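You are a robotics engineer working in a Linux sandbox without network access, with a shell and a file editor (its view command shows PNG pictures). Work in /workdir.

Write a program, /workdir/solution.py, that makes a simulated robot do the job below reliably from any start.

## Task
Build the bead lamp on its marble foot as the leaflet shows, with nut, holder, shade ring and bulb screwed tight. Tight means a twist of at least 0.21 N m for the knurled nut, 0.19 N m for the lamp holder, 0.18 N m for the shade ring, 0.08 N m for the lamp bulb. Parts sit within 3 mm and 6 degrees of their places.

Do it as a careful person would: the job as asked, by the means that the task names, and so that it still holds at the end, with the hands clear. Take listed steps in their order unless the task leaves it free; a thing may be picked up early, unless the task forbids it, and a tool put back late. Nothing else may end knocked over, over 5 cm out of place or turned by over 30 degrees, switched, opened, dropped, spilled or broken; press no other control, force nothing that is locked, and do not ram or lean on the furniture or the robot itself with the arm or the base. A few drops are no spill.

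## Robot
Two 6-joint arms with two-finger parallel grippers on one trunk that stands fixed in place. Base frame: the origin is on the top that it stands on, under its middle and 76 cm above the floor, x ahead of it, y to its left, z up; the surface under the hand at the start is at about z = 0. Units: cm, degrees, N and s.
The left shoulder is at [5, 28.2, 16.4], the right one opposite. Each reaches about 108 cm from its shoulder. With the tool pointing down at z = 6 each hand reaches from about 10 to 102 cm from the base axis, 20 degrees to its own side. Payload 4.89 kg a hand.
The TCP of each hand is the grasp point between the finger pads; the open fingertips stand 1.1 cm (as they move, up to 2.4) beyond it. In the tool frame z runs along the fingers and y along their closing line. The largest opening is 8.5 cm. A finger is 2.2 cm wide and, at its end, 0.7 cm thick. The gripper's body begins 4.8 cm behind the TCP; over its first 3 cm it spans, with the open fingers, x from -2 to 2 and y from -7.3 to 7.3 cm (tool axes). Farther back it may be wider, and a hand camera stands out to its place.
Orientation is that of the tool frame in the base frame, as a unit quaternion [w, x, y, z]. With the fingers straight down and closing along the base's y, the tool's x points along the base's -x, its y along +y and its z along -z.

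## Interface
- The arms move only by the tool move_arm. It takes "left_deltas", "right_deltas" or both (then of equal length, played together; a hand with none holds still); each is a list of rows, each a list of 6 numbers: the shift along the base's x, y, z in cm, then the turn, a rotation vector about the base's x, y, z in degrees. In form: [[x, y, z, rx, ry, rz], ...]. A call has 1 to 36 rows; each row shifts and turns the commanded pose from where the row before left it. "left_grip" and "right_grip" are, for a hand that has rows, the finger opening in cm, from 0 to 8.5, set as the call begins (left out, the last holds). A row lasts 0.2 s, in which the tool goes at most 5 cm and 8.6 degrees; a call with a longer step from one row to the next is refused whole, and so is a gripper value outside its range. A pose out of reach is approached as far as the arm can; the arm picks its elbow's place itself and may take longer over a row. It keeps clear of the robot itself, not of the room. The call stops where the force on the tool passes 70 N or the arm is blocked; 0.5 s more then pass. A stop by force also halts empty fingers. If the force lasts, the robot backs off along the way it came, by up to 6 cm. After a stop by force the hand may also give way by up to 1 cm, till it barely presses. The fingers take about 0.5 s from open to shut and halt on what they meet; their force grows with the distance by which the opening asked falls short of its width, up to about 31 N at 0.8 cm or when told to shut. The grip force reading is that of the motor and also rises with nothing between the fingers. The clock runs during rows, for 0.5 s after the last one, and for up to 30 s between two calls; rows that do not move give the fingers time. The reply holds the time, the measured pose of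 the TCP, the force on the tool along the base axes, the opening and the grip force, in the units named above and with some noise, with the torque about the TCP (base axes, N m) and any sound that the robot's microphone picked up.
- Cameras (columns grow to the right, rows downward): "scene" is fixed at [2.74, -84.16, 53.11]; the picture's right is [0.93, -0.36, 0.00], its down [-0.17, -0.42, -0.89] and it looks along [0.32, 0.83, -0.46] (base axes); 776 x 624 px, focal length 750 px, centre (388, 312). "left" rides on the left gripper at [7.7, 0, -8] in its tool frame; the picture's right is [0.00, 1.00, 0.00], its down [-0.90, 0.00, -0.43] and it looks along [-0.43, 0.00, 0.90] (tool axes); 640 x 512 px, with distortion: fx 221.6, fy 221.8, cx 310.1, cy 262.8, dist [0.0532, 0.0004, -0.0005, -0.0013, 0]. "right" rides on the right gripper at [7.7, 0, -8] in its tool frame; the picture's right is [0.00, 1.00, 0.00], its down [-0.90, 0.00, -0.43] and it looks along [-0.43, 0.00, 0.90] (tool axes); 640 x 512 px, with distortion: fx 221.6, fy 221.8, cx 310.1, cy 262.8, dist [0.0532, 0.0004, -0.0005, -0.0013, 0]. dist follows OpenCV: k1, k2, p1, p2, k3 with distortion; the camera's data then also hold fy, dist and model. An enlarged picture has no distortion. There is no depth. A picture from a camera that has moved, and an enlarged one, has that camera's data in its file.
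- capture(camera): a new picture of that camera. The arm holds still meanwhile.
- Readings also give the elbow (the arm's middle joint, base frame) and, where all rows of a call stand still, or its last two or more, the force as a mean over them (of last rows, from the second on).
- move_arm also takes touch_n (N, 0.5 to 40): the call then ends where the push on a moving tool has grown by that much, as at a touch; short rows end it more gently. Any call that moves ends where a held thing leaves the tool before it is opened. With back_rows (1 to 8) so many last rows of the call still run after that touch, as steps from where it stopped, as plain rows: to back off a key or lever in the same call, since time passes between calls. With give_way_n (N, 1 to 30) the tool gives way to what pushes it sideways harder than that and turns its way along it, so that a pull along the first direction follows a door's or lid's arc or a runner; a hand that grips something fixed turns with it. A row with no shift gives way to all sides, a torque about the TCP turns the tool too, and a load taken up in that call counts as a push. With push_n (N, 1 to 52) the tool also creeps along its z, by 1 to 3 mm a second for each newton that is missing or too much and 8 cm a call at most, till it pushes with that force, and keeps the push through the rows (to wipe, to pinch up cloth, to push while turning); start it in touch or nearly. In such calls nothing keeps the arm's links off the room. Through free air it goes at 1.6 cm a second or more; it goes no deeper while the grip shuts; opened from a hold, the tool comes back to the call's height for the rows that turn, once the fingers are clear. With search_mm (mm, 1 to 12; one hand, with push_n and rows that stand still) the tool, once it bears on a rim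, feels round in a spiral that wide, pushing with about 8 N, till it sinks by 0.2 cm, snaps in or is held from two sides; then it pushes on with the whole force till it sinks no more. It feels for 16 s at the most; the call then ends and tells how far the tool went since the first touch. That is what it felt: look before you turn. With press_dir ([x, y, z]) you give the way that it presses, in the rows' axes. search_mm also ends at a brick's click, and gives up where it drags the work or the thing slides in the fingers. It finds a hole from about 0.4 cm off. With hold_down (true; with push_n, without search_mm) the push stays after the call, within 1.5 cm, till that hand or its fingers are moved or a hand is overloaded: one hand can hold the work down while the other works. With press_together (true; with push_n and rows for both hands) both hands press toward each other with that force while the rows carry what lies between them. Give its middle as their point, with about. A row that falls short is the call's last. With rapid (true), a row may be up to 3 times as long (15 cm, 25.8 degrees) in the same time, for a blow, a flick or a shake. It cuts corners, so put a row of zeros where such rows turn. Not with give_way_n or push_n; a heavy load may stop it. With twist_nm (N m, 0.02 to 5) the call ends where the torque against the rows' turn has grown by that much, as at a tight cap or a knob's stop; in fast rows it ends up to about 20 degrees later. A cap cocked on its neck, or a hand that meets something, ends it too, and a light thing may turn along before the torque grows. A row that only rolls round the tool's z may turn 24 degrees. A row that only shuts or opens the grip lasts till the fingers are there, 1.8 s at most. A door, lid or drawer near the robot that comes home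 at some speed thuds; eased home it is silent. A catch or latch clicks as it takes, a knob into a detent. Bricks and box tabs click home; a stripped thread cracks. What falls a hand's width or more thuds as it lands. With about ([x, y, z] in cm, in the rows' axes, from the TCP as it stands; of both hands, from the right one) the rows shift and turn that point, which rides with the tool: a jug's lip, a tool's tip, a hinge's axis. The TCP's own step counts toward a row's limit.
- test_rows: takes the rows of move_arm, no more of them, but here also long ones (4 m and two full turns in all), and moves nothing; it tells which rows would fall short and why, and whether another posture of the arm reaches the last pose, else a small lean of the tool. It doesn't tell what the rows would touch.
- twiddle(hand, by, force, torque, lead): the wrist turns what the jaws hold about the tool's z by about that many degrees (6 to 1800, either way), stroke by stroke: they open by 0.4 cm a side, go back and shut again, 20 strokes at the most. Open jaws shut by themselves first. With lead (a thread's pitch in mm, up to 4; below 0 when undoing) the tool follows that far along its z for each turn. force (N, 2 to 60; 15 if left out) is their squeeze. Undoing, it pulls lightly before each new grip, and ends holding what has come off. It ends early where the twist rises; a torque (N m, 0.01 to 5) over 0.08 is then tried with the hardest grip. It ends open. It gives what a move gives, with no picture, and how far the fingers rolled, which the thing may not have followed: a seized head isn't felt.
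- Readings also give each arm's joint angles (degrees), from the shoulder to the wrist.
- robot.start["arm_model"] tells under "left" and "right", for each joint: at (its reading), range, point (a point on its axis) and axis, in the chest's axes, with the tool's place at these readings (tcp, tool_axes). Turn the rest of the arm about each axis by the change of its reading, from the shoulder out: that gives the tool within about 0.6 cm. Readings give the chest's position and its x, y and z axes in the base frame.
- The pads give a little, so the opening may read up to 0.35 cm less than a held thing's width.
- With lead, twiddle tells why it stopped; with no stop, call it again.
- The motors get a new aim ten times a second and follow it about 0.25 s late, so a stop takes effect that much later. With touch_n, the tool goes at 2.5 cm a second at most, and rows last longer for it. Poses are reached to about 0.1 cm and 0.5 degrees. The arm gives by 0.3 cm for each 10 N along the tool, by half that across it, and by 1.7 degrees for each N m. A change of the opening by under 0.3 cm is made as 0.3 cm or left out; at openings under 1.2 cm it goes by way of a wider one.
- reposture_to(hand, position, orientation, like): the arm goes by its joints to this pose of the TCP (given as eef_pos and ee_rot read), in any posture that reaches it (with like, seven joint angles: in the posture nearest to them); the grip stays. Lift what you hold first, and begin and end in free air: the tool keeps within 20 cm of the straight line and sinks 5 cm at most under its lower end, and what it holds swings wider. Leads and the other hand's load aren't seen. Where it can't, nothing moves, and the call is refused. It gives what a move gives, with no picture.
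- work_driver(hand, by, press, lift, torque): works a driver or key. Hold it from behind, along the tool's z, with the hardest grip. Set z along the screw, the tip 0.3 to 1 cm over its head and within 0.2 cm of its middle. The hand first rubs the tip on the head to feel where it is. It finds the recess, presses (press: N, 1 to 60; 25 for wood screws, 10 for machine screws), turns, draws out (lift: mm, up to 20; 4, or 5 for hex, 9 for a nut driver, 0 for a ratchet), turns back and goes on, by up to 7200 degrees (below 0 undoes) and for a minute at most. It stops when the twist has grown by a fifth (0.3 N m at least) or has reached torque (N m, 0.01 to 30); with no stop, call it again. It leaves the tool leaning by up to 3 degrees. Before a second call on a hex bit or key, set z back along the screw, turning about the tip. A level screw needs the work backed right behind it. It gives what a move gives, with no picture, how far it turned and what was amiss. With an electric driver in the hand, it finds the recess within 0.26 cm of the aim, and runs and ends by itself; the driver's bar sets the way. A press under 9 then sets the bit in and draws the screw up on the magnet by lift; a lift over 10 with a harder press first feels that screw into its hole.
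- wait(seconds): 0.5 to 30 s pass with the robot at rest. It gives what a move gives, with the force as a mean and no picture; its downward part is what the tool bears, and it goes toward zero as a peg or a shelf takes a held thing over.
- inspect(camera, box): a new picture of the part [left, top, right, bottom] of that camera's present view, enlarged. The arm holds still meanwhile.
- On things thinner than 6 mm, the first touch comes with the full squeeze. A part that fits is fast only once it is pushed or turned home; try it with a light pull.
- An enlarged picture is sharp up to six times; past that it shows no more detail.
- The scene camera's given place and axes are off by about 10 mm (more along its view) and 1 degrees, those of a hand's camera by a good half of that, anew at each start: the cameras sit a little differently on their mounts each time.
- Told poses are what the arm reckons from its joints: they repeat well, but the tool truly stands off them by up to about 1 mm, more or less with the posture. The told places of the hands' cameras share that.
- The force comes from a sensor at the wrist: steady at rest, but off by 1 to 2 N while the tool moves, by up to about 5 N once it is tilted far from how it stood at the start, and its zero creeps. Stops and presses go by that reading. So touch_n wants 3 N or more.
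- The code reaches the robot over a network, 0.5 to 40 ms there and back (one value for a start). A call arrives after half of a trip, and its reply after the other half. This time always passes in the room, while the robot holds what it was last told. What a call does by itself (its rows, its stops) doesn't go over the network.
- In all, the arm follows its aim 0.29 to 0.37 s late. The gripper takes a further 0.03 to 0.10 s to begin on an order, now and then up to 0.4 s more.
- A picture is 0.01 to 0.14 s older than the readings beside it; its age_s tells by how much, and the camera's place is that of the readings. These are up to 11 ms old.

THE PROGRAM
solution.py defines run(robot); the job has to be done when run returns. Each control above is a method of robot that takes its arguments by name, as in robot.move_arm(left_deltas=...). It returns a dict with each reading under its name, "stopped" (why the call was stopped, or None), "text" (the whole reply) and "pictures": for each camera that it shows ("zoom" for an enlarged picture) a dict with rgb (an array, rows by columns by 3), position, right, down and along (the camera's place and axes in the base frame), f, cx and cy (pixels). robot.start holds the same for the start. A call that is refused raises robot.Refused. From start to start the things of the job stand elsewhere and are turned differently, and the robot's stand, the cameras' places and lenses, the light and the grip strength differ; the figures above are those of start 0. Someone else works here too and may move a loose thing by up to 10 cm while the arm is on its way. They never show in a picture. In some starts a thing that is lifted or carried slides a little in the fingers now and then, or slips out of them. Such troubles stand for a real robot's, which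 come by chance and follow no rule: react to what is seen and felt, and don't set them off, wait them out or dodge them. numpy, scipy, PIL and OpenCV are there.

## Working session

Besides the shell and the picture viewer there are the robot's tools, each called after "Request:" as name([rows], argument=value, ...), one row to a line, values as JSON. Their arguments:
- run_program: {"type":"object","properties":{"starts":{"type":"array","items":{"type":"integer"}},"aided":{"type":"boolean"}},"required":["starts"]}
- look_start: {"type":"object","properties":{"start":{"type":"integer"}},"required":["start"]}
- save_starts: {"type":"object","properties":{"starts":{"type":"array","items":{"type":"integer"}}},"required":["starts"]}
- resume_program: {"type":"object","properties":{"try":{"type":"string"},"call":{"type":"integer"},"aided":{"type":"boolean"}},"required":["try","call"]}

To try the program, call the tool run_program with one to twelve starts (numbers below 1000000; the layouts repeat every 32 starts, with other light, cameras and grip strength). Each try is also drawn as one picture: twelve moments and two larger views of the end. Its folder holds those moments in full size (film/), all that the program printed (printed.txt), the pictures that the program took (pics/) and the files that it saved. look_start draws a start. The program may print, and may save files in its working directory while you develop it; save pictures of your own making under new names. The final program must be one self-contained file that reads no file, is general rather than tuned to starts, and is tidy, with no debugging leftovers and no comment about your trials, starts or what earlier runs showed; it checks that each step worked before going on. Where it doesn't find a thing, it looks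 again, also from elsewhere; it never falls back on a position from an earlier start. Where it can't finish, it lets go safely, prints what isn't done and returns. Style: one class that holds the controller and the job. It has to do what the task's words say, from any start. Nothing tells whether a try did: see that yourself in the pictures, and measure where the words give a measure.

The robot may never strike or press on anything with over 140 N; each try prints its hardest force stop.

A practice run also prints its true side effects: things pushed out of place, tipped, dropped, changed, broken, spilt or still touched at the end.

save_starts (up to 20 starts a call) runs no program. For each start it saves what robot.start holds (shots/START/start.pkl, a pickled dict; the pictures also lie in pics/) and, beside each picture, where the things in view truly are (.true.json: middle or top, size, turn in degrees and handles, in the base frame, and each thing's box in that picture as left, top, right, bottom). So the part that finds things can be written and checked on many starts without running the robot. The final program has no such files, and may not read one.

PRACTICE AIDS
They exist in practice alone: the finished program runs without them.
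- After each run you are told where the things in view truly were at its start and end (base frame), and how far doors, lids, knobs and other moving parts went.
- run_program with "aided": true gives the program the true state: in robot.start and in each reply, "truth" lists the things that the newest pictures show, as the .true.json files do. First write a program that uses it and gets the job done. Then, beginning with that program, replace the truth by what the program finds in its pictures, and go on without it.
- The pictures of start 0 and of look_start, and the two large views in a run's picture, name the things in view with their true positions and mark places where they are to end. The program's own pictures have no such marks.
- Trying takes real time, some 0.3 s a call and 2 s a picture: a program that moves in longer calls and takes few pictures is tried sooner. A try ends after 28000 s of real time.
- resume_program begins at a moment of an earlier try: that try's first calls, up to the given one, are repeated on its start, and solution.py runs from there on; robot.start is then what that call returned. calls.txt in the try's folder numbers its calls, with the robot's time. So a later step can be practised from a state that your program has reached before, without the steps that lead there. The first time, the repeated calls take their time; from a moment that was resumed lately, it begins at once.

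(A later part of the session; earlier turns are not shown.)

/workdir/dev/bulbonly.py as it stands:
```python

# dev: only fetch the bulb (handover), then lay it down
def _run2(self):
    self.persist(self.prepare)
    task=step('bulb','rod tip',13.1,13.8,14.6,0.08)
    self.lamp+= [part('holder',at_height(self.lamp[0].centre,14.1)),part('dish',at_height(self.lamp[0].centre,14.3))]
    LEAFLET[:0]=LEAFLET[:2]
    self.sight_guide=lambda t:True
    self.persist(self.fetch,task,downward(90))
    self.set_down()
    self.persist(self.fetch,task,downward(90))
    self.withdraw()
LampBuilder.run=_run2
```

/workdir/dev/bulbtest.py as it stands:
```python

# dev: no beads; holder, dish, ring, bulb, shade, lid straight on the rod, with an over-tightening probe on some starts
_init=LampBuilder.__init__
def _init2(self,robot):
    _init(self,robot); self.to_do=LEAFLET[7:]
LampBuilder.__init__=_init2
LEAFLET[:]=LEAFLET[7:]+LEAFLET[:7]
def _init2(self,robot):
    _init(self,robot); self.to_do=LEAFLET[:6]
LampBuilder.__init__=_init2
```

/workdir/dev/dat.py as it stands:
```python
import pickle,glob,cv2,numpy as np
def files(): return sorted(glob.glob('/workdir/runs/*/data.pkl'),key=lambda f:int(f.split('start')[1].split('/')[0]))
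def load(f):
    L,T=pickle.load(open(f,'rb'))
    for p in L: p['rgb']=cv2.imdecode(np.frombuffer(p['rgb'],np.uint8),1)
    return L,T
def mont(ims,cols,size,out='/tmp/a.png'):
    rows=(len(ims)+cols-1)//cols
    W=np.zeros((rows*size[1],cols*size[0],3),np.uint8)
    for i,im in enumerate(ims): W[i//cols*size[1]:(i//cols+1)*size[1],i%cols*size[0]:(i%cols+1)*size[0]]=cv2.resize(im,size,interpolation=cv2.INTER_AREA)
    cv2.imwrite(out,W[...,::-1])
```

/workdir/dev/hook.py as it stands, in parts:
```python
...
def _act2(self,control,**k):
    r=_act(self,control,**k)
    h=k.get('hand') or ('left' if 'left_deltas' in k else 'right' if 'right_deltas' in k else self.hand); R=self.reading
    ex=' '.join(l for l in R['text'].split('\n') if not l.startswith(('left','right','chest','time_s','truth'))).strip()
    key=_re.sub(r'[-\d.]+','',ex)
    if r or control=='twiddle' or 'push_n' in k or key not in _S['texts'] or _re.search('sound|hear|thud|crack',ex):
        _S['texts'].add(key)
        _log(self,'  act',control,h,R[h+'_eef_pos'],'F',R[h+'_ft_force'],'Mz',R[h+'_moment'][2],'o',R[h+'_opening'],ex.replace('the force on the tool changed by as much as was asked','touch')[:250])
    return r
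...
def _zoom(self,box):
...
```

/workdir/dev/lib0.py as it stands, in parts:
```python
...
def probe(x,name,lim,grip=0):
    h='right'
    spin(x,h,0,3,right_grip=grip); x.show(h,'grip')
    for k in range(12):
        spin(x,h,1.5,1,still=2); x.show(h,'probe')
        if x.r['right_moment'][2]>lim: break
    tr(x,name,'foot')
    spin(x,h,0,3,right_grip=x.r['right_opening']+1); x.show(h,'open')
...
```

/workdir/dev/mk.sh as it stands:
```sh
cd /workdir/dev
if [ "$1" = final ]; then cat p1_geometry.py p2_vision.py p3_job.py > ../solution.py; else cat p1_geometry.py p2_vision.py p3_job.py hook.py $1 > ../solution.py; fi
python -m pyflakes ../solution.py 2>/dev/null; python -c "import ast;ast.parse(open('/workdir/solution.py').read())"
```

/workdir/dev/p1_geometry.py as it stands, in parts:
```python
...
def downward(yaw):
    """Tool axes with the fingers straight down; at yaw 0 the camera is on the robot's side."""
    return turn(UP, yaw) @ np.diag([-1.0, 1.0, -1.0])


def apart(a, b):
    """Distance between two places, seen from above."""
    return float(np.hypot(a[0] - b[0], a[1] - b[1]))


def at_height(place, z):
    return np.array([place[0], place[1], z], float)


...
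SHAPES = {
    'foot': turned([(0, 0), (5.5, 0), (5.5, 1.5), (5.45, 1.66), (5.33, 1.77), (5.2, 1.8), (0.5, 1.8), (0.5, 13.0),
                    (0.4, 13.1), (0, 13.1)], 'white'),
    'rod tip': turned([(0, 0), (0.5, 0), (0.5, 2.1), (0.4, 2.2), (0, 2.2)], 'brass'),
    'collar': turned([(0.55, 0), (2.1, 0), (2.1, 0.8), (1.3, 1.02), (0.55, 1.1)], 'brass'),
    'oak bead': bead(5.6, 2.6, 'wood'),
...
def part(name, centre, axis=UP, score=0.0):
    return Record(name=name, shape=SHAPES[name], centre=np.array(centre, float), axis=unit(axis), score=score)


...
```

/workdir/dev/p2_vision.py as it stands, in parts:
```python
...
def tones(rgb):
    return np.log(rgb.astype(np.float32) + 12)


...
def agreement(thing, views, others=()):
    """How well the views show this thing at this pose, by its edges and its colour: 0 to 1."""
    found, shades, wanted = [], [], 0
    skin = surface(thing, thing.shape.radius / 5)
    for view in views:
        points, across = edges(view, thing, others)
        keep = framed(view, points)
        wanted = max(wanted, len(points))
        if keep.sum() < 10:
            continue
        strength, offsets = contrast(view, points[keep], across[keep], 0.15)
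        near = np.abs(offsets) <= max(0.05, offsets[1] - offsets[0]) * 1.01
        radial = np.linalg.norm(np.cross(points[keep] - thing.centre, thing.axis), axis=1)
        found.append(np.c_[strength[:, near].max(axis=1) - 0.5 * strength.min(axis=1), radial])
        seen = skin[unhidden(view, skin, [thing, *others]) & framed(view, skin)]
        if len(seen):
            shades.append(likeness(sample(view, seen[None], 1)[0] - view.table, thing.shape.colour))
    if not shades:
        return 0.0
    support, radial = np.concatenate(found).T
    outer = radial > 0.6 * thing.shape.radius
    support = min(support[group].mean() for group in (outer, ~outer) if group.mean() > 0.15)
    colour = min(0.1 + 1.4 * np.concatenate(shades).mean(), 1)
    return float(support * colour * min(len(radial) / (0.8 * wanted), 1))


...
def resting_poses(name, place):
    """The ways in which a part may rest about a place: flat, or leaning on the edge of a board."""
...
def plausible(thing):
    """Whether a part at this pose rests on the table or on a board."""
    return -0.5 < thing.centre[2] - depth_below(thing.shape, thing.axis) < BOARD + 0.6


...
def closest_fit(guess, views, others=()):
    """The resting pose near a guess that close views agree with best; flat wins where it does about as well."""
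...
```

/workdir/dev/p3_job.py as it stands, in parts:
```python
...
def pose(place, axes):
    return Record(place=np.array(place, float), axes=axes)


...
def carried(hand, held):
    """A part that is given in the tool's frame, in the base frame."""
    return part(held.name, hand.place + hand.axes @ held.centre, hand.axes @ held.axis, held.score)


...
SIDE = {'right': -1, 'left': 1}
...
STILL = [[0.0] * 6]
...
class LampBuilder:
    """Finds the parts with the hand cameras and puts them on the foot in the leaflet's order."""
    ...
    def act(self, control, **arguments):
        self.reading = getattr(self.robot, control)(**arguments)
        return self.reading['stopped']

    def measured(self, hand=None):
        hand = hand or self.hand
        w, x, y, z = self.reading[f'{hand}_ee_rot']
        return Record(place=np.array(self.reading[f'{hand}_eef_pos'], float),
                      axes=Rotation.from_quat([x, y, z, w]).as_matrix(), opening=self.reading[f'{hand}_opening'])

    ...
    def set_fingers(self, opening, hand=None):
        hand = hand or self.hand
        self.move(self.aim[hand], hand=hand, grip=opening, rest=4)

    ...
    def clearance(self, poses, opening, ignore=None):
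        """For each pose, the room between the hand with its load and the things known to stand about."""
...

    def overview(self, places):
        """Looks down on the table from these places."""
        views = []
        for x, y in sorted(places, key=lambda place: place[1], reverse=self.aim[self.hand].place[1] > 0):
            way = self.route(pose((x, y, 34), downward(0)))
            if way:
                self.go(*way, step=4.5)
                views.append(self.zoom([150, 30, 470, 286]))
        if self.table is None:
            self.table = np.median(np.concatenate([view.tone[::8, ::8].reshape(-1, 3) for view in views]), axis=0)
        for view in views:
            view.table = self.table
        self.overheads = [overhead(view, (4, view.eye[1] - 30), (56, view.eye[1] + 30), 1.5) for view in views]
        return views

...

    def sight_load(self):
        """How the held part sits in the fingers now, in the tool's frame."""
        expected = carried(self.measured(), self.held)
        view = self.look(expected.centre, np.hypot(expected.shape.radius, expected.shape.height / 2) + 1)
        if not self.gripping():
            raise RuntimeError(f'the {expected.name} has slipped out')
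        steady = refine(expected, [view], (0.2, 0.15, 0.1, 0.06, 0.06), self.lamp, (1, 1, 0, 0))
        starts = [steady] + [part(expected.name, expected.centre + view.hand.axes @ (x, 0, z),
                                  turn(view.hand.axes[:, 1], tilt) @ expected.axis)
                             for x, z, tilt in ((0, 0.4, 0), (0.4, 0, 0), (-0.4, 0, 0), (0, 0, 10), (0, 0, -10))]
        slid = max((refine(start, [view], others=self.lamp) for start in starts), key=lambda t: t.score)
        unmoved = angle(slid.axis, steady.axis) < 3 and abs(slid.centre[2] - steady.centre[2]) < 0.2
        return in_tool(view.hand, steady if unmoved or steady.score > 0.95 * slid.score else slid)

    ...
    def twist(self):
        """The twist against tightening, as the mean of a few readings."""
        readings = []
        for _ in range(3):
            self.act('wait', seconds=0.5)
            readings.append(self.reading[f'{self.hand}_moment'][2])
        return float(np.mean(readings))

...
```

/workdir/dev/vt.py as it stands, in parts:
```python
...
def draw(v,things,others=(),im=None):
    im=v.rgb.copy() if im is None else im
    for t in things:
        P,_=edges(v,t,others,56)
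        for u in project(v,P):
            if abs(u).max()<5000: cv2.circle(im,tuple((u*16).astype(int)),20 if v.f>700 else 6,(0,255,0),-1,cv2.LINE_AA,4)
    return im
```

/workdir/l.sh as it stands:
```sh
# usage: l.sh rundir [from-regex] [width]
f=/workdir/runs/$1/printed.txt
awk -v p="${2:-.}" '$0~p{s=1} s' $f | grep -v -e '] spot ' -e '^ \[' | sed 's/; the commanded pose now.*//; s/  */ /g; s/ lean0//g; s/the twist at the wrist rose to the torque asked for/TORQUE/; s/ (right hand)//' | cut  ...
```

View /workdir/runs/022_start39/film.png

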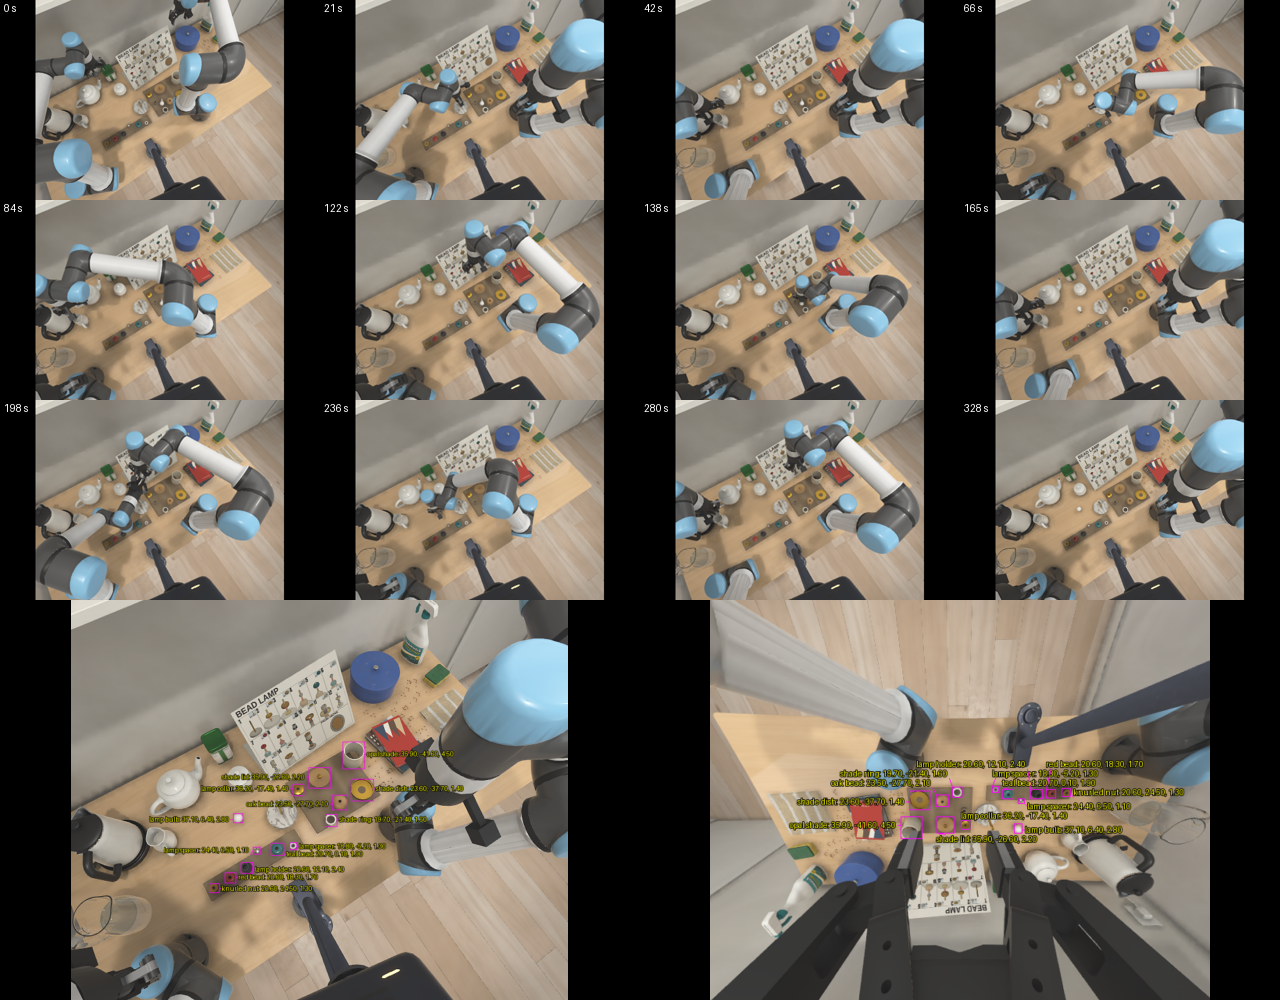

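```bash
cd /workdir/dev && sed -i "s/('left','right','chest','time_s','truth')/('left','right','chest','time_s','truth','head')/" hook.py
cat > probe.py <<'E'

_pt=LampBuilder.proves_tight
def _pt2(self,task):
    ok=_pt(self,task)
    if ok and self.lamp[0].centre[1]>-2:
        print('PROBE',task.name,end=' ')
        self.twist(); self.set_fingers(0)
        for _ in range(16):
            self.act('move_arm', right_deltas=[[0,0,0,0,0,-0.5]]*6+STILL*3); print(self.reading['right_moment'][2],end=' ')
        print()
        self.aim['right']=self.measured(); self.set_fingers(SHAPES[task.name].grip+1.2)
    return ok
LampBuilder.proves_tight=_pt2
E
bash mk.sh "bulbtest.py probe.py"
```

```text
(no output)
```

Request:
run_program(starts=[40,46], aided=true)

```text
start 40: the program ran to its end; ended at 1110 s after 711 calls; force stops 0; side effects: none; picture: runs/023_start40/film.png
truly, at the start (base frame, cm): lamp collar middle [37.9, -7.2, 1.4], turned -83.0 degrees; oak bead middle [26.5, -18.9, 2.1], turned -83.0 degrees; lamp spacer middle [15.0, 14.8, 0.5], turned 178.0 degrees; teal bead middle [20.6, 8.4, 1.9], turned -83.0 degrees; lamp spacer middle [21.3, 2.0, 1.3], turned -83.0 degrees; red bead middle [17.5, 25.0, 1.7], turned 11.0 degrees; shade dish middle [27.7, -28.8, 1.4], turned -83.0 degrees; opal shade middle [41.0, -31.6, 4.5], turned 54.0 degrees; shade lid middle [38.7, -16.4, 2.2], turned -83.0 degrees; knurled nut middle [17.7, 32.7, 1.3], turned -83.0 degrees; lamp holder middle [20.3, 14.0, 2.4], turned 13.0 degrees; shade ring middle [23.3, -11.2, 1.6], turned -83.0 degrees; lamp bulb middle [30.0, -14.9, 2.1], turned -68.0 degrees; teapot lid middle [54.4, 31.6, 12.9], turned 117.0 degrees; leaflet middle [61.1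, -17.0, 13.3], turned -82.0 degrees; lid middle [64.7, 13.3, 10.7], turned 97.0 degrees
truly, at the end (base frame, cm): lamp collar middle [37.9, -7.2, 1.4], turned -83.0 degrees; oak bead middle [26.5, -18.9, 2.1], turned -83.0 degrees; lamp spacer middle [15.0, 14.8, 0.5], turned 178.0 degrees; teal bead middle [20.6, 8.4, 1.9], turned -83.0 degrees; lamp spacer middle [21.3, 2.0, 1.3], turned -83.0 degrees; red bead middle [17.5, 25.0, 1.7], turned 11.0 degrees; shade dish middle [31.1, 2.2, 14.3], turned -36.0 degrees; opal shade middle [41.0, -31.6, 4.5], turned 54.0 degrees; shade lid middle [38.7, -16.4, 2.2], turned -83.0 degrees; knurled nut middle [17.7, 32.7, 1.3], turned -83.0 degrees; lamp holder middle [31.0, 2.2, 14.1], turned 31.0 degrees; shade ring middle [31.0, 2.2, 14.7], turned 4.0 degrees; lamp bulb middle [30.0, -14.9, 2.1], turned -68.0 degrees
truly, parts that move: kettle lid turns from 0 (shut) to 82 (open) degrees: -0 at the start, -0 to -0 on the way, -0 at the end
None spacer(21,2 t9 s0.79) nut(18,33 t2 s0.68) shade(41,-32 t0 s0.67) lid(39,-16 t2 s0.60) collar(38,-7 t1 s0.59) red bead(17,25 t1 s0.58) spacer(30,-9 t17 s0.57) oak bead(26,-19 t0 s0.57) teal bead(21,8 t3 s0.54) bulb(31,-14 t5 s0.37)
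[998|1727] examine [<bulb [ 31.43 -13.83   3.6 ] t4.9 s0.37>, <[ 31.32 -13.82   5.66] yaw-0 lean0>] -> [<bulb [ 30.03 -14.93   2.07] t73.3 s0.69>, <v>]  TRUE d[ 0.03 -0.03 -0.03] t76
Setback: neither hand can get to the bulb
[1063|1820] survey [bulb] -> None spacer(21,2 t9 s0.78) nut(18,33 t2 s0.68) shade(41,-32 t0 s0.67) lid(39,-16 t2 s0.60) red bead(17,25 t1 s0.60) collar(38,-7 t1 s0.59) spacer(30,-9 t17 s0.56) oak bead(26,-19 t0 s0.56) teal bead(21,8 t3 s0.54) bulb(31,-14 t7 s0.37)
[1087|1843] examine [<bulb [ 31.46 -13.82   3.51] t7.2 s0.37>, <[ 31.31 -13.8    5.59] yaw-0 lean0>] -> [<bulb [ 30.06 -14.91   1.95] t71.1 s0.71>, <v>]  TRUE d[ 0.06 -0.01 -0.15] t76
Stopped: neither hand can get to the bulb. Not done: bulb, shade, lid.
cpu 140.963545684

start 46: the program ran to its end; ended at 1001 s after 1334 calls; force stops 0; side effects: none; picture: runs/023_start46/film.png
truly, at the start (base frame, cm): lamp collar middle [39.7, -21.4, 1.4], turned 57.0 degrees; oak bead middle [19.2, -30.1, 2.1], turned -64.0 degrees; lamp spacer middle [20.4, 2.3, 1.3], turned 145.0 degrees; teal bead middle [22.3, -3.2, 1.9], turned -98.0 degrees; lamp spacer middle [17.7, -9.3, 1.1], turned -90.0 degrees; red bead middle [25.0, 14.8, 1.7], turned -98.0 degrees; shade dish middle [19.4, -41.0, 1.4], turned -98.0 degrees; opal shade middle [33.9, -43.9, 4.5], turned -73.0 degrees; shade lid middle [33.3, -31.9, 2.2], turned -98.0 degrees; knurled nut middle [27.0, 2.3, 1.1], turned -99.0 degrees; lamp holder middle [30.0, 19.5, 2.2], turned 89.0 degrees; shade ring middle [19.8, -22.9, 1.6], turned -98.0 degrees; lamp bulb middle [27.2, -25.4, 2.1], turned -8.0 degrees; sugar bowl lid middle [51.2, -8.8, 7.6], turned 82.0 degrees; sugar bowl middle [51.2, -8.8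, 3.3], turned 82.0 degrees; lid middle [66.2, -10.0, 10.7], turned 82.0 degrees
truly, at the end (base frame, cm): lamp collar middle [39.7, -21.4, 1.4], turned 57.0 degrees; oak bead middle [19.2, -30.1, 2.1], turned -64.0 degrees; lamp spacer middle [20.4, 2.3, 1.3], turned 145.0 degrees; teal bead middle [22.3, -3.2, 1.9], turned -98.0 degrees; lamp spacer middle [17.7, -9.3, 1.1], turned -90.0 degrees; red bead middle [25.0, 14.8, 1.7], turned -98.0 degrees; shade dish middle [31.3, -12.4, 14.3], turned -176.0 degrees; opal shade middle [33.9, -43.9, 4.5], turned -73.0 degrees; shade lid middle [33.3, -31.9, 2.2], turned -98.0 degrees; knurled nut middle [27.0, 2.3, 1.1], turned -99.0 degrees; lamp holder middle [31.3, -12.4, 14.1], turned -163.0 degrees; shade ring middle [37.4, 1.7, 0.8], turned -42.0 degrees; lamp bulb middle [27.2, -25.4, 2.1], turned -8.0 degrees
0,-21 t12 s0.53) shade(34,-44 t0 s0.43) teal bead(22,-3 t4 s0.38) ring(48,-37 t33 s0.33)
[543|841] examine [<ring [ 47.85 -37.36   1.66] t32.7 s0.33>, <[ 47.73 -37.25   4.  ] yaw-45 lean0>] -> [None, <v>] 
The ring is not where it was.
[567|880] survey [ring] -> None spacer(20,2 t15 s0.76) spacer(18,-9 t42 s0.64) bulb stand(27,-22 t2 s0.57) bulb(27,-25 t66 s0.56) nut(27,2 t31 s0.56) oak bead(19,-30 t1 s0.55) red bead(25,15 t1 s0.55) collar(40,-21 t12 s0.54) lid(33,-32 t0 s0.53) shade(34,-44 t0 s0.42) teal bead(22,-3 t4 s0.39) ring(37,2 t14 s0.40)
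[580|894] examine [<ring [37.35  1.61  1.27] t14.1 s0.40>, <[37.29  1.65  3.42] yaw-30 lean0>] -> [None, <v>] 
The ring is not where it was.
Setback: the ring is not to be seen
Setback: the ring is not to be seen
Setback: the ring is not to be seen
Setback: the ring is not to be seen
Setback: the ring is not to be seen
Setback: the ring is not to be seen
Stopped: the ring is not to be seen. Not done: ring, bulb, shade, lid.
cpu 223.620233141
```

```bash
cd /workdir && bash l.sh 023_start40 . 400 | grep -v -e lifting_force -e sight_ | head -42 | awk '/survey/{print; next}{print substr($0,1,210)}'; echo; bash l.sh 023_start46 . 400 | grep -v -e lifting_force -e sight_ | head -40 | awk '/survey/{print; next}{print substr($0,1,210)}'
```

```text
[15|18] find_lamp [] -> None <foot [31.15 1.21 6.55] t0.0 s0.00>
[39|43] calibrate [] -> None left [-0.11 -0.66 -0.61 0.15 0.25 1.16]
[68|74] calibrate [] -> None right [ 0.02 -0.09 0.35 0.72 -0.52 0.41]
[77|85] find_lamp [] -> None <foot [31.8 1.86 6.55] t0.0 s0.00>
[85|121] survey [] -> None ring(23,-11 t1 s0.81) spacer(15,15 t16 s0.78) bulb stand(30,-9 t1 s0.74) spacer(21,2 t8 s0.71) shade(41,-32 t0 s0.70) nut(18,33 t2 s0.64) lid(39,-16 t2 s0.64) bulb(30,-15 t69 s0.63) red bead(17,25 t1 s0.63) holder(20,14 t1 s0.60) collar(38,-7 t1 s0.60) teal bead(21,8 t3 s0.60) oak bead(26,-19 t0 s0.59) dish(28,-29 t2 s0.57)
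[117|150] examine [<holder [20.27 14.01 2.52] t0.5 s0.60>, <[20.28 14.01 5.04] yaw60>] -> [<holder [20.38 14.01 2.4 ] t0.0 s0.63>, <v>] TRUE d[0.08 0.01 0. ] t0
[125|159] close_on [<holder [20.38 14.01 2.4 ] t0.0 s0.63>, <[20.38 14.01 4.91] yaw60>] -> True right o2.64 <holder [0.04 0. 2.51] t0.1 s0.63>
[139|183] act move_arm left [33.19, 7.29, 3.83] F [-6.9, 1.8, 31.4] Mz 0.05 o 0.0 
[147|201] act move_arm right [31.84, 1.86, 17.05] F [0.0, 0.9, 0.6] Mz 0.01 o 2.64 stopped in row 9: touch
[153|213] act move_arm right [31.85, 1.86, 16.99] F [-4.2, -1.0, 5.4] Mz 0.01 o 2.64 
[159|227] start_thread [holder] -> True 12.88
[231|351] act twiddle right [31.92, 1.84, 16.77] F [-0.5, 0.1, 0.3] Mz -0.01 o 4.04 fingers rolled: 845.0 strokes: 7 stopped: TORQUE
-0.02 0.20 0.22 0.25 holder: bears a twist of 0.27 N m
PROBE holder -0.01 0.31 0.31 0.41 0.41 0.39 0.36 0.33 0.24 0.23 0.18 0.08 0.18 0.31 0.5 0.37 0.41 
[305|491] in_place [holder] -> True <holder [31.71 1.84 14.06] t0.3 s0.64> TRUE d[ 0.11 -0.06 -0.04] t0
Setback: it found no way there; nothing moved
[320|510] act move_arm left [33.14, 7.31, 3.83] F [-5.2, 3.1, 28.4] Mz 0.2 o 0.0 
[335|538] act twiddle right [31.61, 1.91, 16.77] F [-0.8, -0.1, 0.6] Mz -0.02 o 4.08 fingers rolled: 1.0 strokes: 2 stopped: TORQUE
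-0.02 -0.01 0.20 0.24 0.20 0.35 holder: bears a twist of 0.37 N m
PROBE holder -0.02 0.45 0.42 0.3 0.26 0.27 0.2 0.14 0.11 0.24 0.41 0.47 0.45 0.37 0.33 0.28 0.2 
[417|714] in_place [holder] -> True <holder [31.5 1.9 14.09] t0.1 s0.64> TRUE d[-0. -0. -0.01] t0
holder: done
[431|739] examine [<dish [ 27.62 -28.87 1.26] t2.2 s0.57>, <[ 31.08 -26.86 3.57] yaw-60>] -> [<dish [ 27.68 -28.86 1.4 ] t0.0 s0.69>, <v>] TRUE d[-0.02 -0.06 0. ] t0
[438|751] close_on [<dish [ 27.68 -28.86 1.4 ] t0.0 s0.69>, <[ 31.15 -26.86 3.69] yaw-60>] -> True right o0.43 <dish [-0.04 -3.93 2.23] t0.1 s0.69>
[457|786] slip_on [dish] -> True 13.64
[465|797] in_place [dish] -> True <dish [31.56 1.92 14.25] t0.4 s0.62> TRUE d[ 0.06 -0.08 -0.05] t0
dish: done
[471|807] examine [<ring [ 23.22 -11.21 1.63] t0.9 s0.81>, <[ 23.23 -11.21 3.67] yaw-15>] -> [<ring [ 23.32 -11.26 1.6 ] t0.0 s0.78>, <v>] TRUE d[ 0.02 -0.06 0. ] t0
[478|817] close_on [<ring [ 23.32 -11.26 1.6 ] t0.0 s0.78>, <[ 23.32 -11.26 3.63] yaw-15>] -> True right o3.96 <ring [0.01 0. 2.05] t0.3 s0.78>
[494|846] act move_arm left [32.96, 7.34, 3.81] F [-4.2, 0.7, 30.2] Mz 0.08 o 0.0 
[505|869] act move_arm right [31.47, 1.96, 17.33] F [-0.2, 0.1, 1.0] Mz 0.03 o 3.96 stopped in row 19: touch
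[510|883] act move_arm right [31.47, 1.93, 17.24] F [-4.3, -1.2, 4.9] Mz 0.04 o 3.96 
[514|891] start_thread [ring] -> True 14.40
[588|1043] act twiddle right [31.51, 1.85, 16.67] F [-0.8, 0.4, 1.1] Mz 0.01 o 5.88 fingers rolled: 845.0 strokes: 7 stopped: TORQUE
0.01 0.17 0.12 0.19 0.14 0.25 0.19 0.22 0.26 0.16 0.10 0.25 0.27 ring: bears a twist of 0.26 N m
PROBE ring 0.00 0.28 0.42 0.51 0.52 0.64 0.57 0.56 0.53 0.48 0.42 0.39 0.33 0.26 0.44 0.58 0.71 
[708|1348] in_place [ring] -> True <ring [31.07 2.09 14.64] t0.4 s0.86> TRUE d[ 0.07 -0.11 -0.06] t0
ring: done
Setback: neither hand can get to the bulb
[742|1398] survey [bulb] -> None spacer(21,2 t9 s0.74) bulb stand(30,-9 t1 s0.70) shade(41,-32 t0 s0.64) nut(18,33 t2 s0.62) collar(38,-7 t1 s0.59) lid(39,-16 t2 s0.59) oak bead(26,-19 t0 s0.57) bulb(30,-15 t71 s0.64) red bead(17,25 t1 s0.56) teal bead(21,8 t3 s0.53) spacer(15,15 t16 s0.40)
Setback: neither hand can get to the bulb
[775|1443] survey [bulb] -> None spacer(21,2 t9 s0.74) bulb stand(30,-9 t1 s0.70) shade(41,-32 t0 s0.65) nut(18,33 t2 s0.64) collar(38,-7 t1 s0.58) lid(39,-16 t2 s0.58) oak bead(26,-19 t0 s0.56) red bead(17,25 t1 s0.56) teal bead(21,8 t3 s0.54) bulb(30,-15 t70 s0.64) spacer(15,15 t16 s0.40)

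[16|18] find_lamp [] -> None <foot [ 30.56 -12.93 6.55] t0.0 s0.00>
[39|43] calibrate [] -> None left [ 0.42 -0.07 -0.31 0.44 0.63 0.12]
[68|74] calibrate [] -> None right [ 0.11 -0.41 -0.51 -0.15 0.33 0.29]
[77|85] find_lamp [] -> None <foot [ 31.34 -12.42 6.55] t0.0 s0.00>
[139|181] survey [] -> None spacer(20,2 t15 s0.75) bulb stand(27,-22 t1 s0.65) spacer(18,-9 t42 s0.62) dish(19,-41 t8 s0.62) ring(20,-23 t15 s0.60) bulb(27,-25 t66 s0.57) nut(27,2 t31 s0.56) oak bead(19,-30 t1 s0.56) lid(33,-32 t0 s0.55) collar(40,-21 t12 s0.54) red bead(25,15 t1 s0.54) shade(34,-44 t0 s0.44) holder(30,19 t22 s0.40) teal bead(22,-3 t4 s0.38)
[150|193] examine [<holder [29.93 19.43 2.23] t22.2 s0.40>, <[30.25 19.38 4.92] yaw-15>] -> [<holder [29.96 19.44 2.14] t22.7 s0.48>, <v>] TRUE d[-0.04 -0.06 -0.06] t22
[158|202] close_on [<holder [29.96 19.44 2.14] t22.7 s0.48>, <[30.3 19.39 4.83] yaw-15>] -> True right o2.69 <holder [0.3 0. 2.72] t22.8 s0.48>
[166|214] act move_arm right [37.71, 1.6, 4.88] F [0.6, 0.5, 0.8] Mz 0.02 o 2.65 stopped in row 12: touch
[172|220] set_down [] -> None 
[176|226] examine [<holder [37.4 1.6 1.6] t0.0 s1.00>, <[37.4 1.6 4.11] yaw-0>] -> [<holder [37.52 1.6 1.6 ] t0.0 s0.46>, <v>] TRUE d[-0.08 -0. 0. ] t0
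[184|234] close_on [<holder [37.52 1.6 1.6 ] t0.0 s0.46>, <[37.52 1.6 4.11] yaw-0>] -> True right o2.65 <holder [0.05 0. 2.54] t0.4 s0.46>
[199|260] act move_arm left [32.91, -7.03, 3.78] F [-6.7, 2.0, 30.1] Mz 0.07 o 0.0 
[207|277] act move_arm right [31.39, -12.5, 17.05] F [1.2, 0.2, 0.6] Mz 0.0 o 2.65 stopped in row 10: touch
[213|288] act move_arm right [31.39, -12.43, 17.01] F [3.8, -1.9, 2.8] Mz 0.03 o 2.65 
[216|294] start_thread [holder] -> True 12.88
[287|406] act twiddle right [31.41, -12.5, 16.49] F [-0.2, 0.0, 0.5] Mz -0.01 o 4.03 fingers rolled: 848.0 strokes: 7 stopped: TORQUE
-0.00 0.19 0.20 0.26 0.27 holder: bears a twist of 0.28 N m
[316|459] in_place [holder] -> True <holder [ 31.23 -12.4 14.15] t0.3 s0.43> TRUE d[-0.07 -0. 0.05] t0
holder: done
[342|518] examine [<dish [ 19.33 -40.92 1.31] t8.5 s0.62>, <[ 23.2 -41.92 3.68] yaw75>] -> [<dish [ 19.42 -40.96 1.4 ] t0.0 s0.63>, <v>] TRUE d[0.02 0.04 0. ] t0
[351|528] close_on [<dish [ 19.42 -40.96 1.4 ] t0.0 s0.63>, <[ 23.28 -42. 3.69] yaw75>] -> True left o0.4 <dish [-0.01 3.99 2.25] t0.3 s0.63>
[370|556] set_down [] -> None 
[375|563] examine [<dish [37.33 1.61 0.6 ] t0.0 s1.00>, <[37.33 -2.39 2.89] yaw-0>] -> [<dish [37.36 1.58 0.6 ] t0.0 s0.46>, <v>] TRUE d[-0.04 0.08 0. ] t0
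[383|573] close_on [<dish [37.36 1.58 0.6 ] t0.0 s0.46>, <[37.36 5.58 2.89] yaw-0>] -> True left o0.44 <dish [ 0.03 -4.02 2.37] t0.1 s0.46>
[398|600] slip_on [dish] -> True 13.62
[406|610] in_place [dish] -> True <dish [ 31.34 -12.34 14.31] t0.2 s0.58> TRUE d[0.04 0.06 0.01] t0
dish: done
[418|625] examine [<ring [ 19.53 -22.8 1.76] t14.6 s0.60>, <[ 19.61 -22.81 3.92] yaw-45>] -> [<ring [ 19.7 -22.83 1.6 ] t0.0 s0.53>, <v>] TRUE d[-0.1 0.07 0. ] t0
[446|704] examine [<ring [ 19.7 -22.83 1.6 ] t0.0 s0.53>, <[ 19.7 -22.83 3.63] yaw-60>] -> [<ring [ 19.78 -22.79 1.6 ] t0.0 s0.73>, <v>] TRUE d[-0.02 0.11 0. ] t0
[453|713] close_on [<ring [ 19.78 -22.79 1.6 ] t0.0 s0.73>, <[ 19.78 -22.79 3.63] yaw-60>] -> True left o3.97 <ring [-0.02 0. 2.03] t0.1 s0.73>
[470|735] set_down [] -> None 
[482|749] examine [<ring [37.29 1.71 0.8 ] t0.0 s1.00>, <[37.29 1.71 2.83] yaw-0>] -> [None, <v>] 
The ring is not where it was.
[528|825] survey [ring] -> None spacer(20,2 t15 s0.76) bulb stand(27,-22 t2 s0.65) spacer(18,-9 t42 s0.63) nut(27,2 t31 s0.56) bulb(27,-25 t66 s0.55) lid(33,-32 t0 s0.55) oak bead(19,-30 t1 s0.54) red bead(25,15 t1 s0.53) collar(40,-21 t12 s0.53) shade(34,-44 t0 s0.43) teal bead(22,-3 t4 s0.38) ring(48,-37 t33 s0.33)
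[543|841] examine [<ring [ 47.85 -37.36 1.66] t32.7 s0.33>, <[ 47.73 -37.25 4. ] yaw-45>] -> [None, <v>] 
The ring is not where it was.
[567|880] survey [ring] -> None spacer(20,2 t15 s0.76) spacer(18,-9 t42 s0.64) bulb stand(27,-22 t2 s0.57) bulb(27,-25 t66 s0.56) nut(27,2 t31 s0.56) oak bead(19,-30 t1 s0.55) red bead(25,15 t1 s0.55) collar(40,-21 t12 s0.54) lid(33,-32 t0 s0.53) shade(34,-44 t0 s0.42) teal bead(22,-3 t4 s0.39) ring(37,2 t14 s0.40)
[580|894] examine [<ring [37.35 1.61 1.27] t14.1 s0.40>, <[37.29 1.65 3.42] yaw-30>] -> [None, <v>] 
The ring is not where it was.
Setback: the ring is not to be seen
```

```bash
cd /workdir/dev && cat vt.py; ls ../runs/023_start46/pics | head -8; ls ../runs/023_start46/pics/*zoom.png | wc -l
```

```text
import sys,time,pickle,os
from dat import *
exec(open('/workdir/dev/p1_geometry.py').read()+open('/workdir/dev/p2_vision.py').read())
np.set_printoptions(precision=2,suppress=True,linewidth=170)
NAME={'lamp collar':'collar','lamp spacer':'spacer','knurled nut':'nut','lamp holder':'holder','shade dish':'dish','shade ring':'ring','lamp bulb':'bulb','opal shade':'shade','shade lid':'lid','lamp foot':'foot','oak bead':'oak bead','teal bead':'teal bead','red bead':'red bead'}
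def mk(p,table=None):
    return Record(tone=tones(p['rgb']),rgb=p['rgb'],blurred={},eye=np.array(p['position']),axes=np.array([p['right'],p['down'],p['along']]),f=p['f'],middle=np.array([p['cx'],p['cy']])-.5,hand=Record(place=p['pose'][0],axes=p['pose'][1],opening=p['opening']) if 'pose' in p else None,table=table,tag=p.get('tag'))
def data(f):
    L,T=load(f)
    table=np.median(np.concatenate([tones(p['rgb'])[::8,::8].reshape(-1,3) for p in L if p['tag']=='survey']),axis=0)
    V=[mk(p,table) for p in L]
    F=np.array([t for t in T if t['name']=='lamp foot'][0]['centre'])
    c=f.replace('data.pkl','cal.npy')
    if not os.path.exists(c):
        e,res=mounting_error([v for v in V if v.tag=='calib'],F); print('cal',e,res); np.save(c,e)
    e=np.load(c)
    return [remounted(v,e) for v in V],[t for t in T if t['name'] in NAME and not(t['name']=='lid')]
def draw(v,things,others=(),im=None):
    im=v.rgb.copy() if im is None else im
    for t in things:
        P,_=edges(v,t,others,56)
        for u in project(v,P):
            if abs(u).max()<5000: cv2.circle(im,tuple((u*16).astype(int)),20 if v.f>700 else 6,(0,255,0),-1,cv2.LINE_AA,4)
    return im
000_left.json
000_left.png
000_right.json
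000_right.png
000_scene.json
000_scene.png
007_zoom.json
007_zoom.png
191
```

```bash
cd /workdir/dev && cat dat.py | tail -12; cat > rv.py <<'E'
from vt import *
import glob
from PIL import Image
exec(open('/workdir/dev/p3_job.py').read())
class Run:
    def __init__(s,name):
        s.d='/workdir/runs/'+name; s.V=pickle.load(open(s.d+'/views.pkl','rb'))
        s.files=sorted(glob.glob(s.d+'/pics/*_zoom.png'),key=lambda f:int(os.path.basename(f).split('_')[0]))
        s.table=next(v['table'] for v in s.V if v['table'] is not None)
    def find(s,who=None,task=None,t0=0,t1=1e9):
        return [v['n'] for v in s.V if (not who or v['who']==who) and (not task or v['task']==task) and t0<=v['time']<=t1 and v['n']<len(s.files)]
    def view(s,n):
        d=dict(s.V[n]); rgb=np.array(Image.open(s.files[n]).convert('RGB'))
        d.update(tone=tones(rgb),rgb=rgb,blurred={},table=s.table)
        v=Record(**d); v.lamp=[part(*t) for t in v.lamp]; v.loose=[part(*t) for t in v.loose]; v.held=v.held and part(*v.held)
        return v
def sheet(ims,cols,f='/tmp/m.png',w=426):
    ims=[cv2.resize(i,(w,w*4//5),interpolation=cv2.INTER_AREA) for i in ims]
    while len(ims)%cols: ims.append(ims[0]*0)
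    Image.fromarray(np.vstack([np.hstack(ims[k:k+cols]) for k in range(0,len(ims),cols)])).save(f)
E
cat > /tmp/a.py <<'E'
import sys; sys.path.insert(0,'/workdir/dev')
from rv import *
R=Run('023_start46'); print(len(R.V),len(R.files),R.table)
ims=[]
n=R.find('examine',None,470,483); V=[R.view(k) for k in n]
f=closest_fit(part('ring',(37.3,1.7,.8)),V,V[0].lamp); print(f.centre,f.axis,f.score)
ims+=[V[0].rgb,draw(V[1],[f])]
ims+=[R.view(R.find('overview',None,485,530)[1]).rgb]
n=R.find('sight_load','dish'); print(n)
v=R.view(n[0]); ims+=[v.rgb,draw(v,[carried(v.hand,v.held)])]; print([t for t in v.truth if t['name']=='shade dish'],carried(v.hand,v.held).centre)
ims+=[R.view(R.find('examine','holder')[-1]).rgb]
sheet(ims,3)
E
python /tmp/a.py; grep 'sight_load' ../runs/023_start46/printed.txt | cut -c1-150
```

```text
import pickle,glob,cv2,numpy as np
def files(): return sorted(glob.glob('/workdir/runs/*/data.pkl'),key=lambda f:int(f.split('start')[1].split('/')[0]))
def load(f):
    L,T=pickle.load(open(f,'rb'))
    for p in L: p['rgb']=cv2.imdecode(np.frombuffer(p['rgb'],np.uint8),1)
    return L,T
def mont(ims,cols,size,out='/tmp/a.png'):
    rows=(len(ims)+cols-1)//cols
    W=np.zeros((rows*size[1],cols*size[0],3),np.uint8)
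    for i,im in enumerate(ims): W[i//cols*size[1]:(i//cols+1)*size[1],i%cols*size[0]:(i%cols+1)*size[0]]=cv2.resize(im,size,interpolation=cv2.INTER_AREA)
    cv2.imwrite(out,W[...,::-1])
191 191 [5.24 5.12 4.92]
[37.26  1.69  0.8 ] [0. 0. 1.] 0.39775368293524227
[45, 48, 50]
[{'name': 'shade dish', 'centre': [36.8, -12.4, 19.4], 'size': [8.3, 8.3, 1.2], 'yaw': -176.0, 'tilt': 5, 'foot_top_z': [18.2, 20.5]}] [ 36.72 -12.33  19.79]
[190|245] sight_load [] -> <holder [-0.03 -0.01  2.54] t0.4 s0.42>  TRUE d[-0.1   0.01 -0.03] t1
[201|264] sight_load [] -> <holder [-0.04  0.02  2.54] t0.4 s0.42>  TRUE d[-0.02 -0.01 -0.03] t0
[357|539] sight_load [] -> <dish [-0.13  3.91  2.62] t5.5 s0.53>  TRUE d[ 0.04 -0.02  0.02] t5
[389|583] sight_load [] -> <dish [ 0.05 -3.95  2.37] t0.1 s0.59>  TRUE d[-0.01 -0.    0.02] t0
[398|600] sight_load [] -> <dish [ 0.03 -3.93  2.37] t0.1 s0.57>  TRUE d[ 0.07  0.04 -0.08] t1
```

View /tmp/m.png

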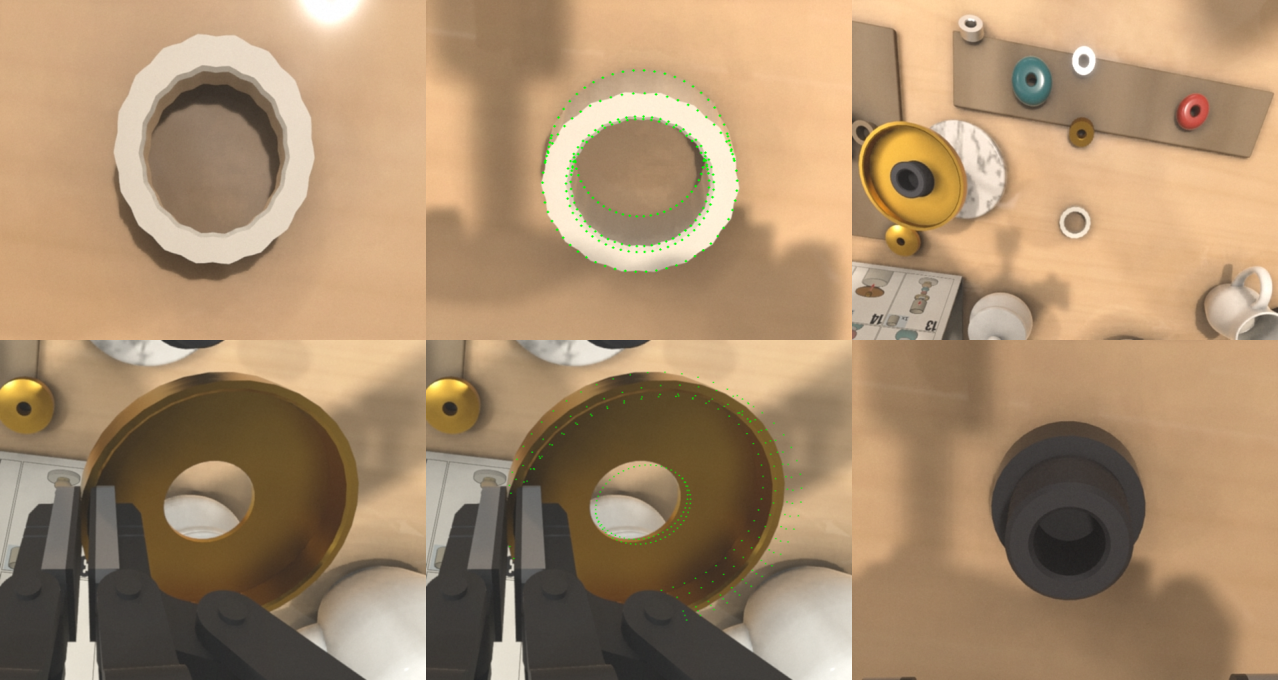

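```bash
cd /workdir/dev && cat > /tmp/a.py <<'E'
import sys; sys.path.insert(0,'/workdir/dev')
from rv import *
for run in ['023_start46','023_start40']:
    R=Run(run); n=R.find('examine',None,0,900)
    for a,b in list(zip(n[::2],n[1::2])):
        V=[R.view(a),R.view(b)]; h=V[1].hand; name=V[1].task
        g=min([t for t in V[1].loose if t.name==name],key=lambda t:apart(t.centre,h.place))
        out=[]
        for nm in [name]+[k for k in ('ring','spacer','nut','collar','bulb','oak bead','lid','holder') if k!=name]:
            f=closest_fit(g if nm==name else resting_poses(nm,g.centre)[0],V,V[0].lamp); 
            if nm==name or f.score*plausible(f)>.2: out.append(f'{nm} {f.score*plausible(f):.2f}')
        print(run[-2:],g.centre,' | '.join(out),flush=True)
R=Run('023_start40'); v=R.view(R.find('overview','bulb')[0])
B=LampBuilder.__new__(LampBuilder); B.hand='left'; B.held=None; B.lamp=v.lamp
v=R.view(R.find('in_place','ring')[0]); B.loose=v.loose
t=[t for t in B.loose if t.name=='bulb'][0]; print(t.centre,t.axis)
u=t.centre-t.axis*2.3; hd=np.degrees(np.arctan2(t.axis[1],t.axis[0]))
L=B.loose+B.lamp
for y in (hd,hd+180):
    for o in L:
        B.loose=[o];B.lamp=[]
        c=B.clearance([pose(at_height(u,3.4),downward(y))],2.25,t)[0]
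        if c<1.5: print(y,o.name,o.centre,c)
E
python /tmp/a.py
```

```text
46 [29.93 19.43  2.23] holder 0.48 | spacer 0.29
46 [37.4  1.6  1.6] holder 0.46 | ring 0.27 | spacer 0.30 | nut 0.20 | collar 0.20 | oak bead 0.21
46 [ 19.33 -40.92   1.31] dish 0.63 | collar 0.22
46 [37.33  1.61  0.6 ] dish 0.46
46 [ 19.53 -22.8    1.76] ring 0.53 | spacer 0.33 | bulb 0.34 | oak bead 0.23
46 [ 19.7  -22.83   1.6 ] ring 0.73 | spacer 0.31 | bulb 0.43 | oak bead 0.27
46 [37.29  1.71  0.8 ] ring 0.40 | spacer 0.29 | bulb 0.28 | oak bead 0.23
46 [ 47.85 -37.36   1.66] ring 0.19 | spacer 0.33 | nut 0.21 | bulb 0.20 | oak bead 0.24
46 [37.35  1.61  1.27] ring 0.39 | spacer 0.28
40 [20.27 14.01  2.52] holder 0.63 | ring 0.33 | spacer 0.28 | bulb 0.35
40 [ 27.62 -28.87   1.26] dish 0.69 | spacer 0.23 | nut 0.26 | collar 0.23
40 [ 23.22 -11.21   1.63] ring 0.78 | spacer 0.33 | bulb 0.46
[ 30.01 -14.91   1.88] [0.9  0.24 0.36]
14.87607995683756 oak bead [ 26.45 -18.9    2.08] -1.3783384402192231
194.87607995683757 oak bead [ 26.45 -18.9    2.08] -1.3783384402192231
```

```bash
cd /workdir/dev && cp p2_vision.py /tmp/p2.bak && python - <<'E'
s=open('p2_vision.py').read()
a="colour = min(0.1 + 1.4 * np.concatenate(shades).mean(), 1)"
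assert a in s
s=s.replace(a,a+"\n    global LAST; LAST=(support,colour,np.percentile(np.concatenate(shades),[25,50,75]))")
open('p2_vision.py','w').write(s)
E
cat > /tmp/b.py <<'E'
import sys; sys.path.insert(0,'/workdir/dev')
from rv import *
import vt
for run in ['023_start46','023_start40']:
    R=Run(run); n=R.find('examine',None,0,900)
    for a,b in list(zip(n[::2],n[1::2])):
        V=[R.view(a),R.view(b)]; h=V[1].hand; name=V[1].task
        g=min([t for t in V[1].loose if t.name==name],key=lambda t:apart(t.centre,h.place))
        out=[]
        for nm in [name]+[k for k in ('spacer','bulb') if k!=name]:
            f=closest_fit(g if nm==name else resting_poses(nm,g.centre)[0],V,V[0].lamp); agreement(f,V,V[0].lamp)
            out.append(f'{nm} {f.score*plausible(f):.2f} e{vt.LAST[0]:.2f} c{vt.LAST[1]:.2f} {vt.LAST[2]}')
        print(run[-2:],' | '.join(out),flush=True)
E
python /tmp/b.py; cp /tmp/p2.bak p2_vision.py
```

```text
46 holder 0.48 e0.63 c0.77 [0.32 0.58 0.65] | spacer 0.29 e0.27 c1.00 [0.94 0.96 0.97] | bulb 0.14 e0.33 c0.43 [0.15 0.24 0.32]
46 holder 0.46 e0.66 c0.70 [0.11 0.46 0.66] | spacer 0.30 e0.30 c1.00 [0.94 0.97 0.99] | bulb 0.17 e0.35 c0.50 [0.12 0.18 0.42]
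46 dish 0.63 e0.63 c1.00 [0.61 0.83 0.98] | spacer 0.13 e0.13 c1.00 [0.41 0.93 0.95] | bulb 0.08 e0.20 c0.42 [0.01 0.03 0.33]
46 dish 0.46 e0.46 c1.00 [0.71 0.82 0.91] | spacer 0.15 e0.18 c0.82 [0.19 0.33 0.85] | bulb 0.04 e0.14 c0.16 [0.01 0.01 0.08]
46 ring 0.53 e0.76 c0.69 [0.23 0.36 0.69] | spacer 0.33 e0.29 c1.00 [0.92 0.95 0.99] | bulb 0.34 e0.43 c0.81 [0.23 0.66 0.74]
46 ring 0.73 e0.76 c0.96 [0.38 0.57 0.9 ] | spacer 0.31 e0.30 c1.00 [0.97 0.99 0.99] | bulb 0.43 e0.38 c0.97 [0.34 0.54 0.95]
46 ring 0.40 e0.70 c0.57 [0.14 0.22 0.62] | spacer 0.29 e0.25 c1.00 [0.84 0.91 0.98] | bulb 0.28 e0.38 c0.61 [0.13 0.23 0.68]
46 ring 0.19 e0.27 c0.71 [0.32 0.43 0.67] | spacer 0.33 e0.33 c1.00 [0.54 0.97 0.99] | bulb 0.20 e0.06 c0.89 [0.53 0.66 0.7 ]
46 ring 0.39 e0.69 c0.57 [0.14 0.21 0.61] | spacer 0.28 e0.28 c1.00 [0.84 0.91 0.99] | bulb 0.18 e0.28 c0.64 [0.11 0.24 0.7 ]
40 holder 0.63 e0.63 c1.00 [0.69 0.94 0.99] | spacer 0.28 e0.28 c1.00 [0.95 0.97 0.98] | bulb 0.35 e0.21 c0.83 [0.39 0.52 0.63]
40 dish 0.69 e0.68 c1.00 [0.55 0.76 0.98] | spacer 0.23 e0.25 c0.91 [0.22 0.54 0.99] | bulb 0.12 e0.27 c0.47 [0.01 0.03 0.54]
40 ring 0.78 e0.78 c1.00 [0.66 0.9  0.99] | spacer 0.33 e0.33 c1.00 [0.99 1.   1.  ] | bulb 0.46 e0.46 c1.00 [0.63 0.9  0.99]
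```

```bash
cd /workdir/dev && python - <<'E'
s=open('rv.py').read()
s=s.replace("        s.table=next(v['table'] for v in s.V if v['table'] is not None)\n","""        s.table={}
        for h in SIDE:
            n=[v['n'] for v in s.V if v['who']=='overview' and v['side']==h][:3]
            if n: s.table[h]=np.median(np.concatenate([tones(np.array(Image.open(s.files[k]).convert('RGB')))[::8,::8].reshape(-1,3) for k in n]),axis=0)
""").replace("table=s.table)","table=s.table[d['side']])")
open('rv.py','w').write(s)
s=open('p2_vision.py').read()
a="colour = min(0.1 + 1.4 * np.concatenate(shades).mean(), 1)"
s=s.replace(a,a+"\n    global LAST; LAST=(support,colour,np.percentile(np.concatenate(shades),[25,50,75]))")
open('p2_vision.py','w').write(s)
E
sed -i "s/R=Run(run);/R=Run(run); print(R.table);/; s/('spacer','bulb')/()/" /tmp/b.py; python /tmp/b.py; cp /tmp/p2.bak p2_vision.py
```

```text
{'right': array([5.36, 5.19, 4.94], dtype=float32), 'left': array([5.24, 5.12, 4.92], dtype=float32)}
46 holder 0.63 e0.63 c1.00 [0.6  0.87 0.92]
46 holder 0.65 e0.66 c0.98 [0.23 0.77 0.92]
46 dish 0.63 e0.63 c1.00 [0.61 0.83 0.98]
46 dish 0.46 e0.46 c1.00 [0.71 0.82 0.91]
46 ring 0.75 e0.76 c0.99 [0.4  0.61 0.94]
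46 ring 0.73 e0.76 c0.96 [0.38 0.57 0.9 ]
46 ring 0.59 e0.70 c0.85 [0.28 0.45 0.91]
46 ring 0.27 e0.27 c1.00 [0.5  0.72 0.94]
46 ring 0.57 e0.69 c0.84 [0.27 0.41 0.9 ]
{'right': array([5.21, 5.06, 4.84], dtype=float32), 'left': array([5.18, 5.01, 4.75], dtype=float32)}
40 holder 0.63 e0.63 c1.00 [0.6  0.92 0.97]
40 dish 0.69 e0.68 c1.00 [0.57 0.77 0.98]
40 ring 0.78 e0.78 c1.00 [0.52 0.78 0.97]
```

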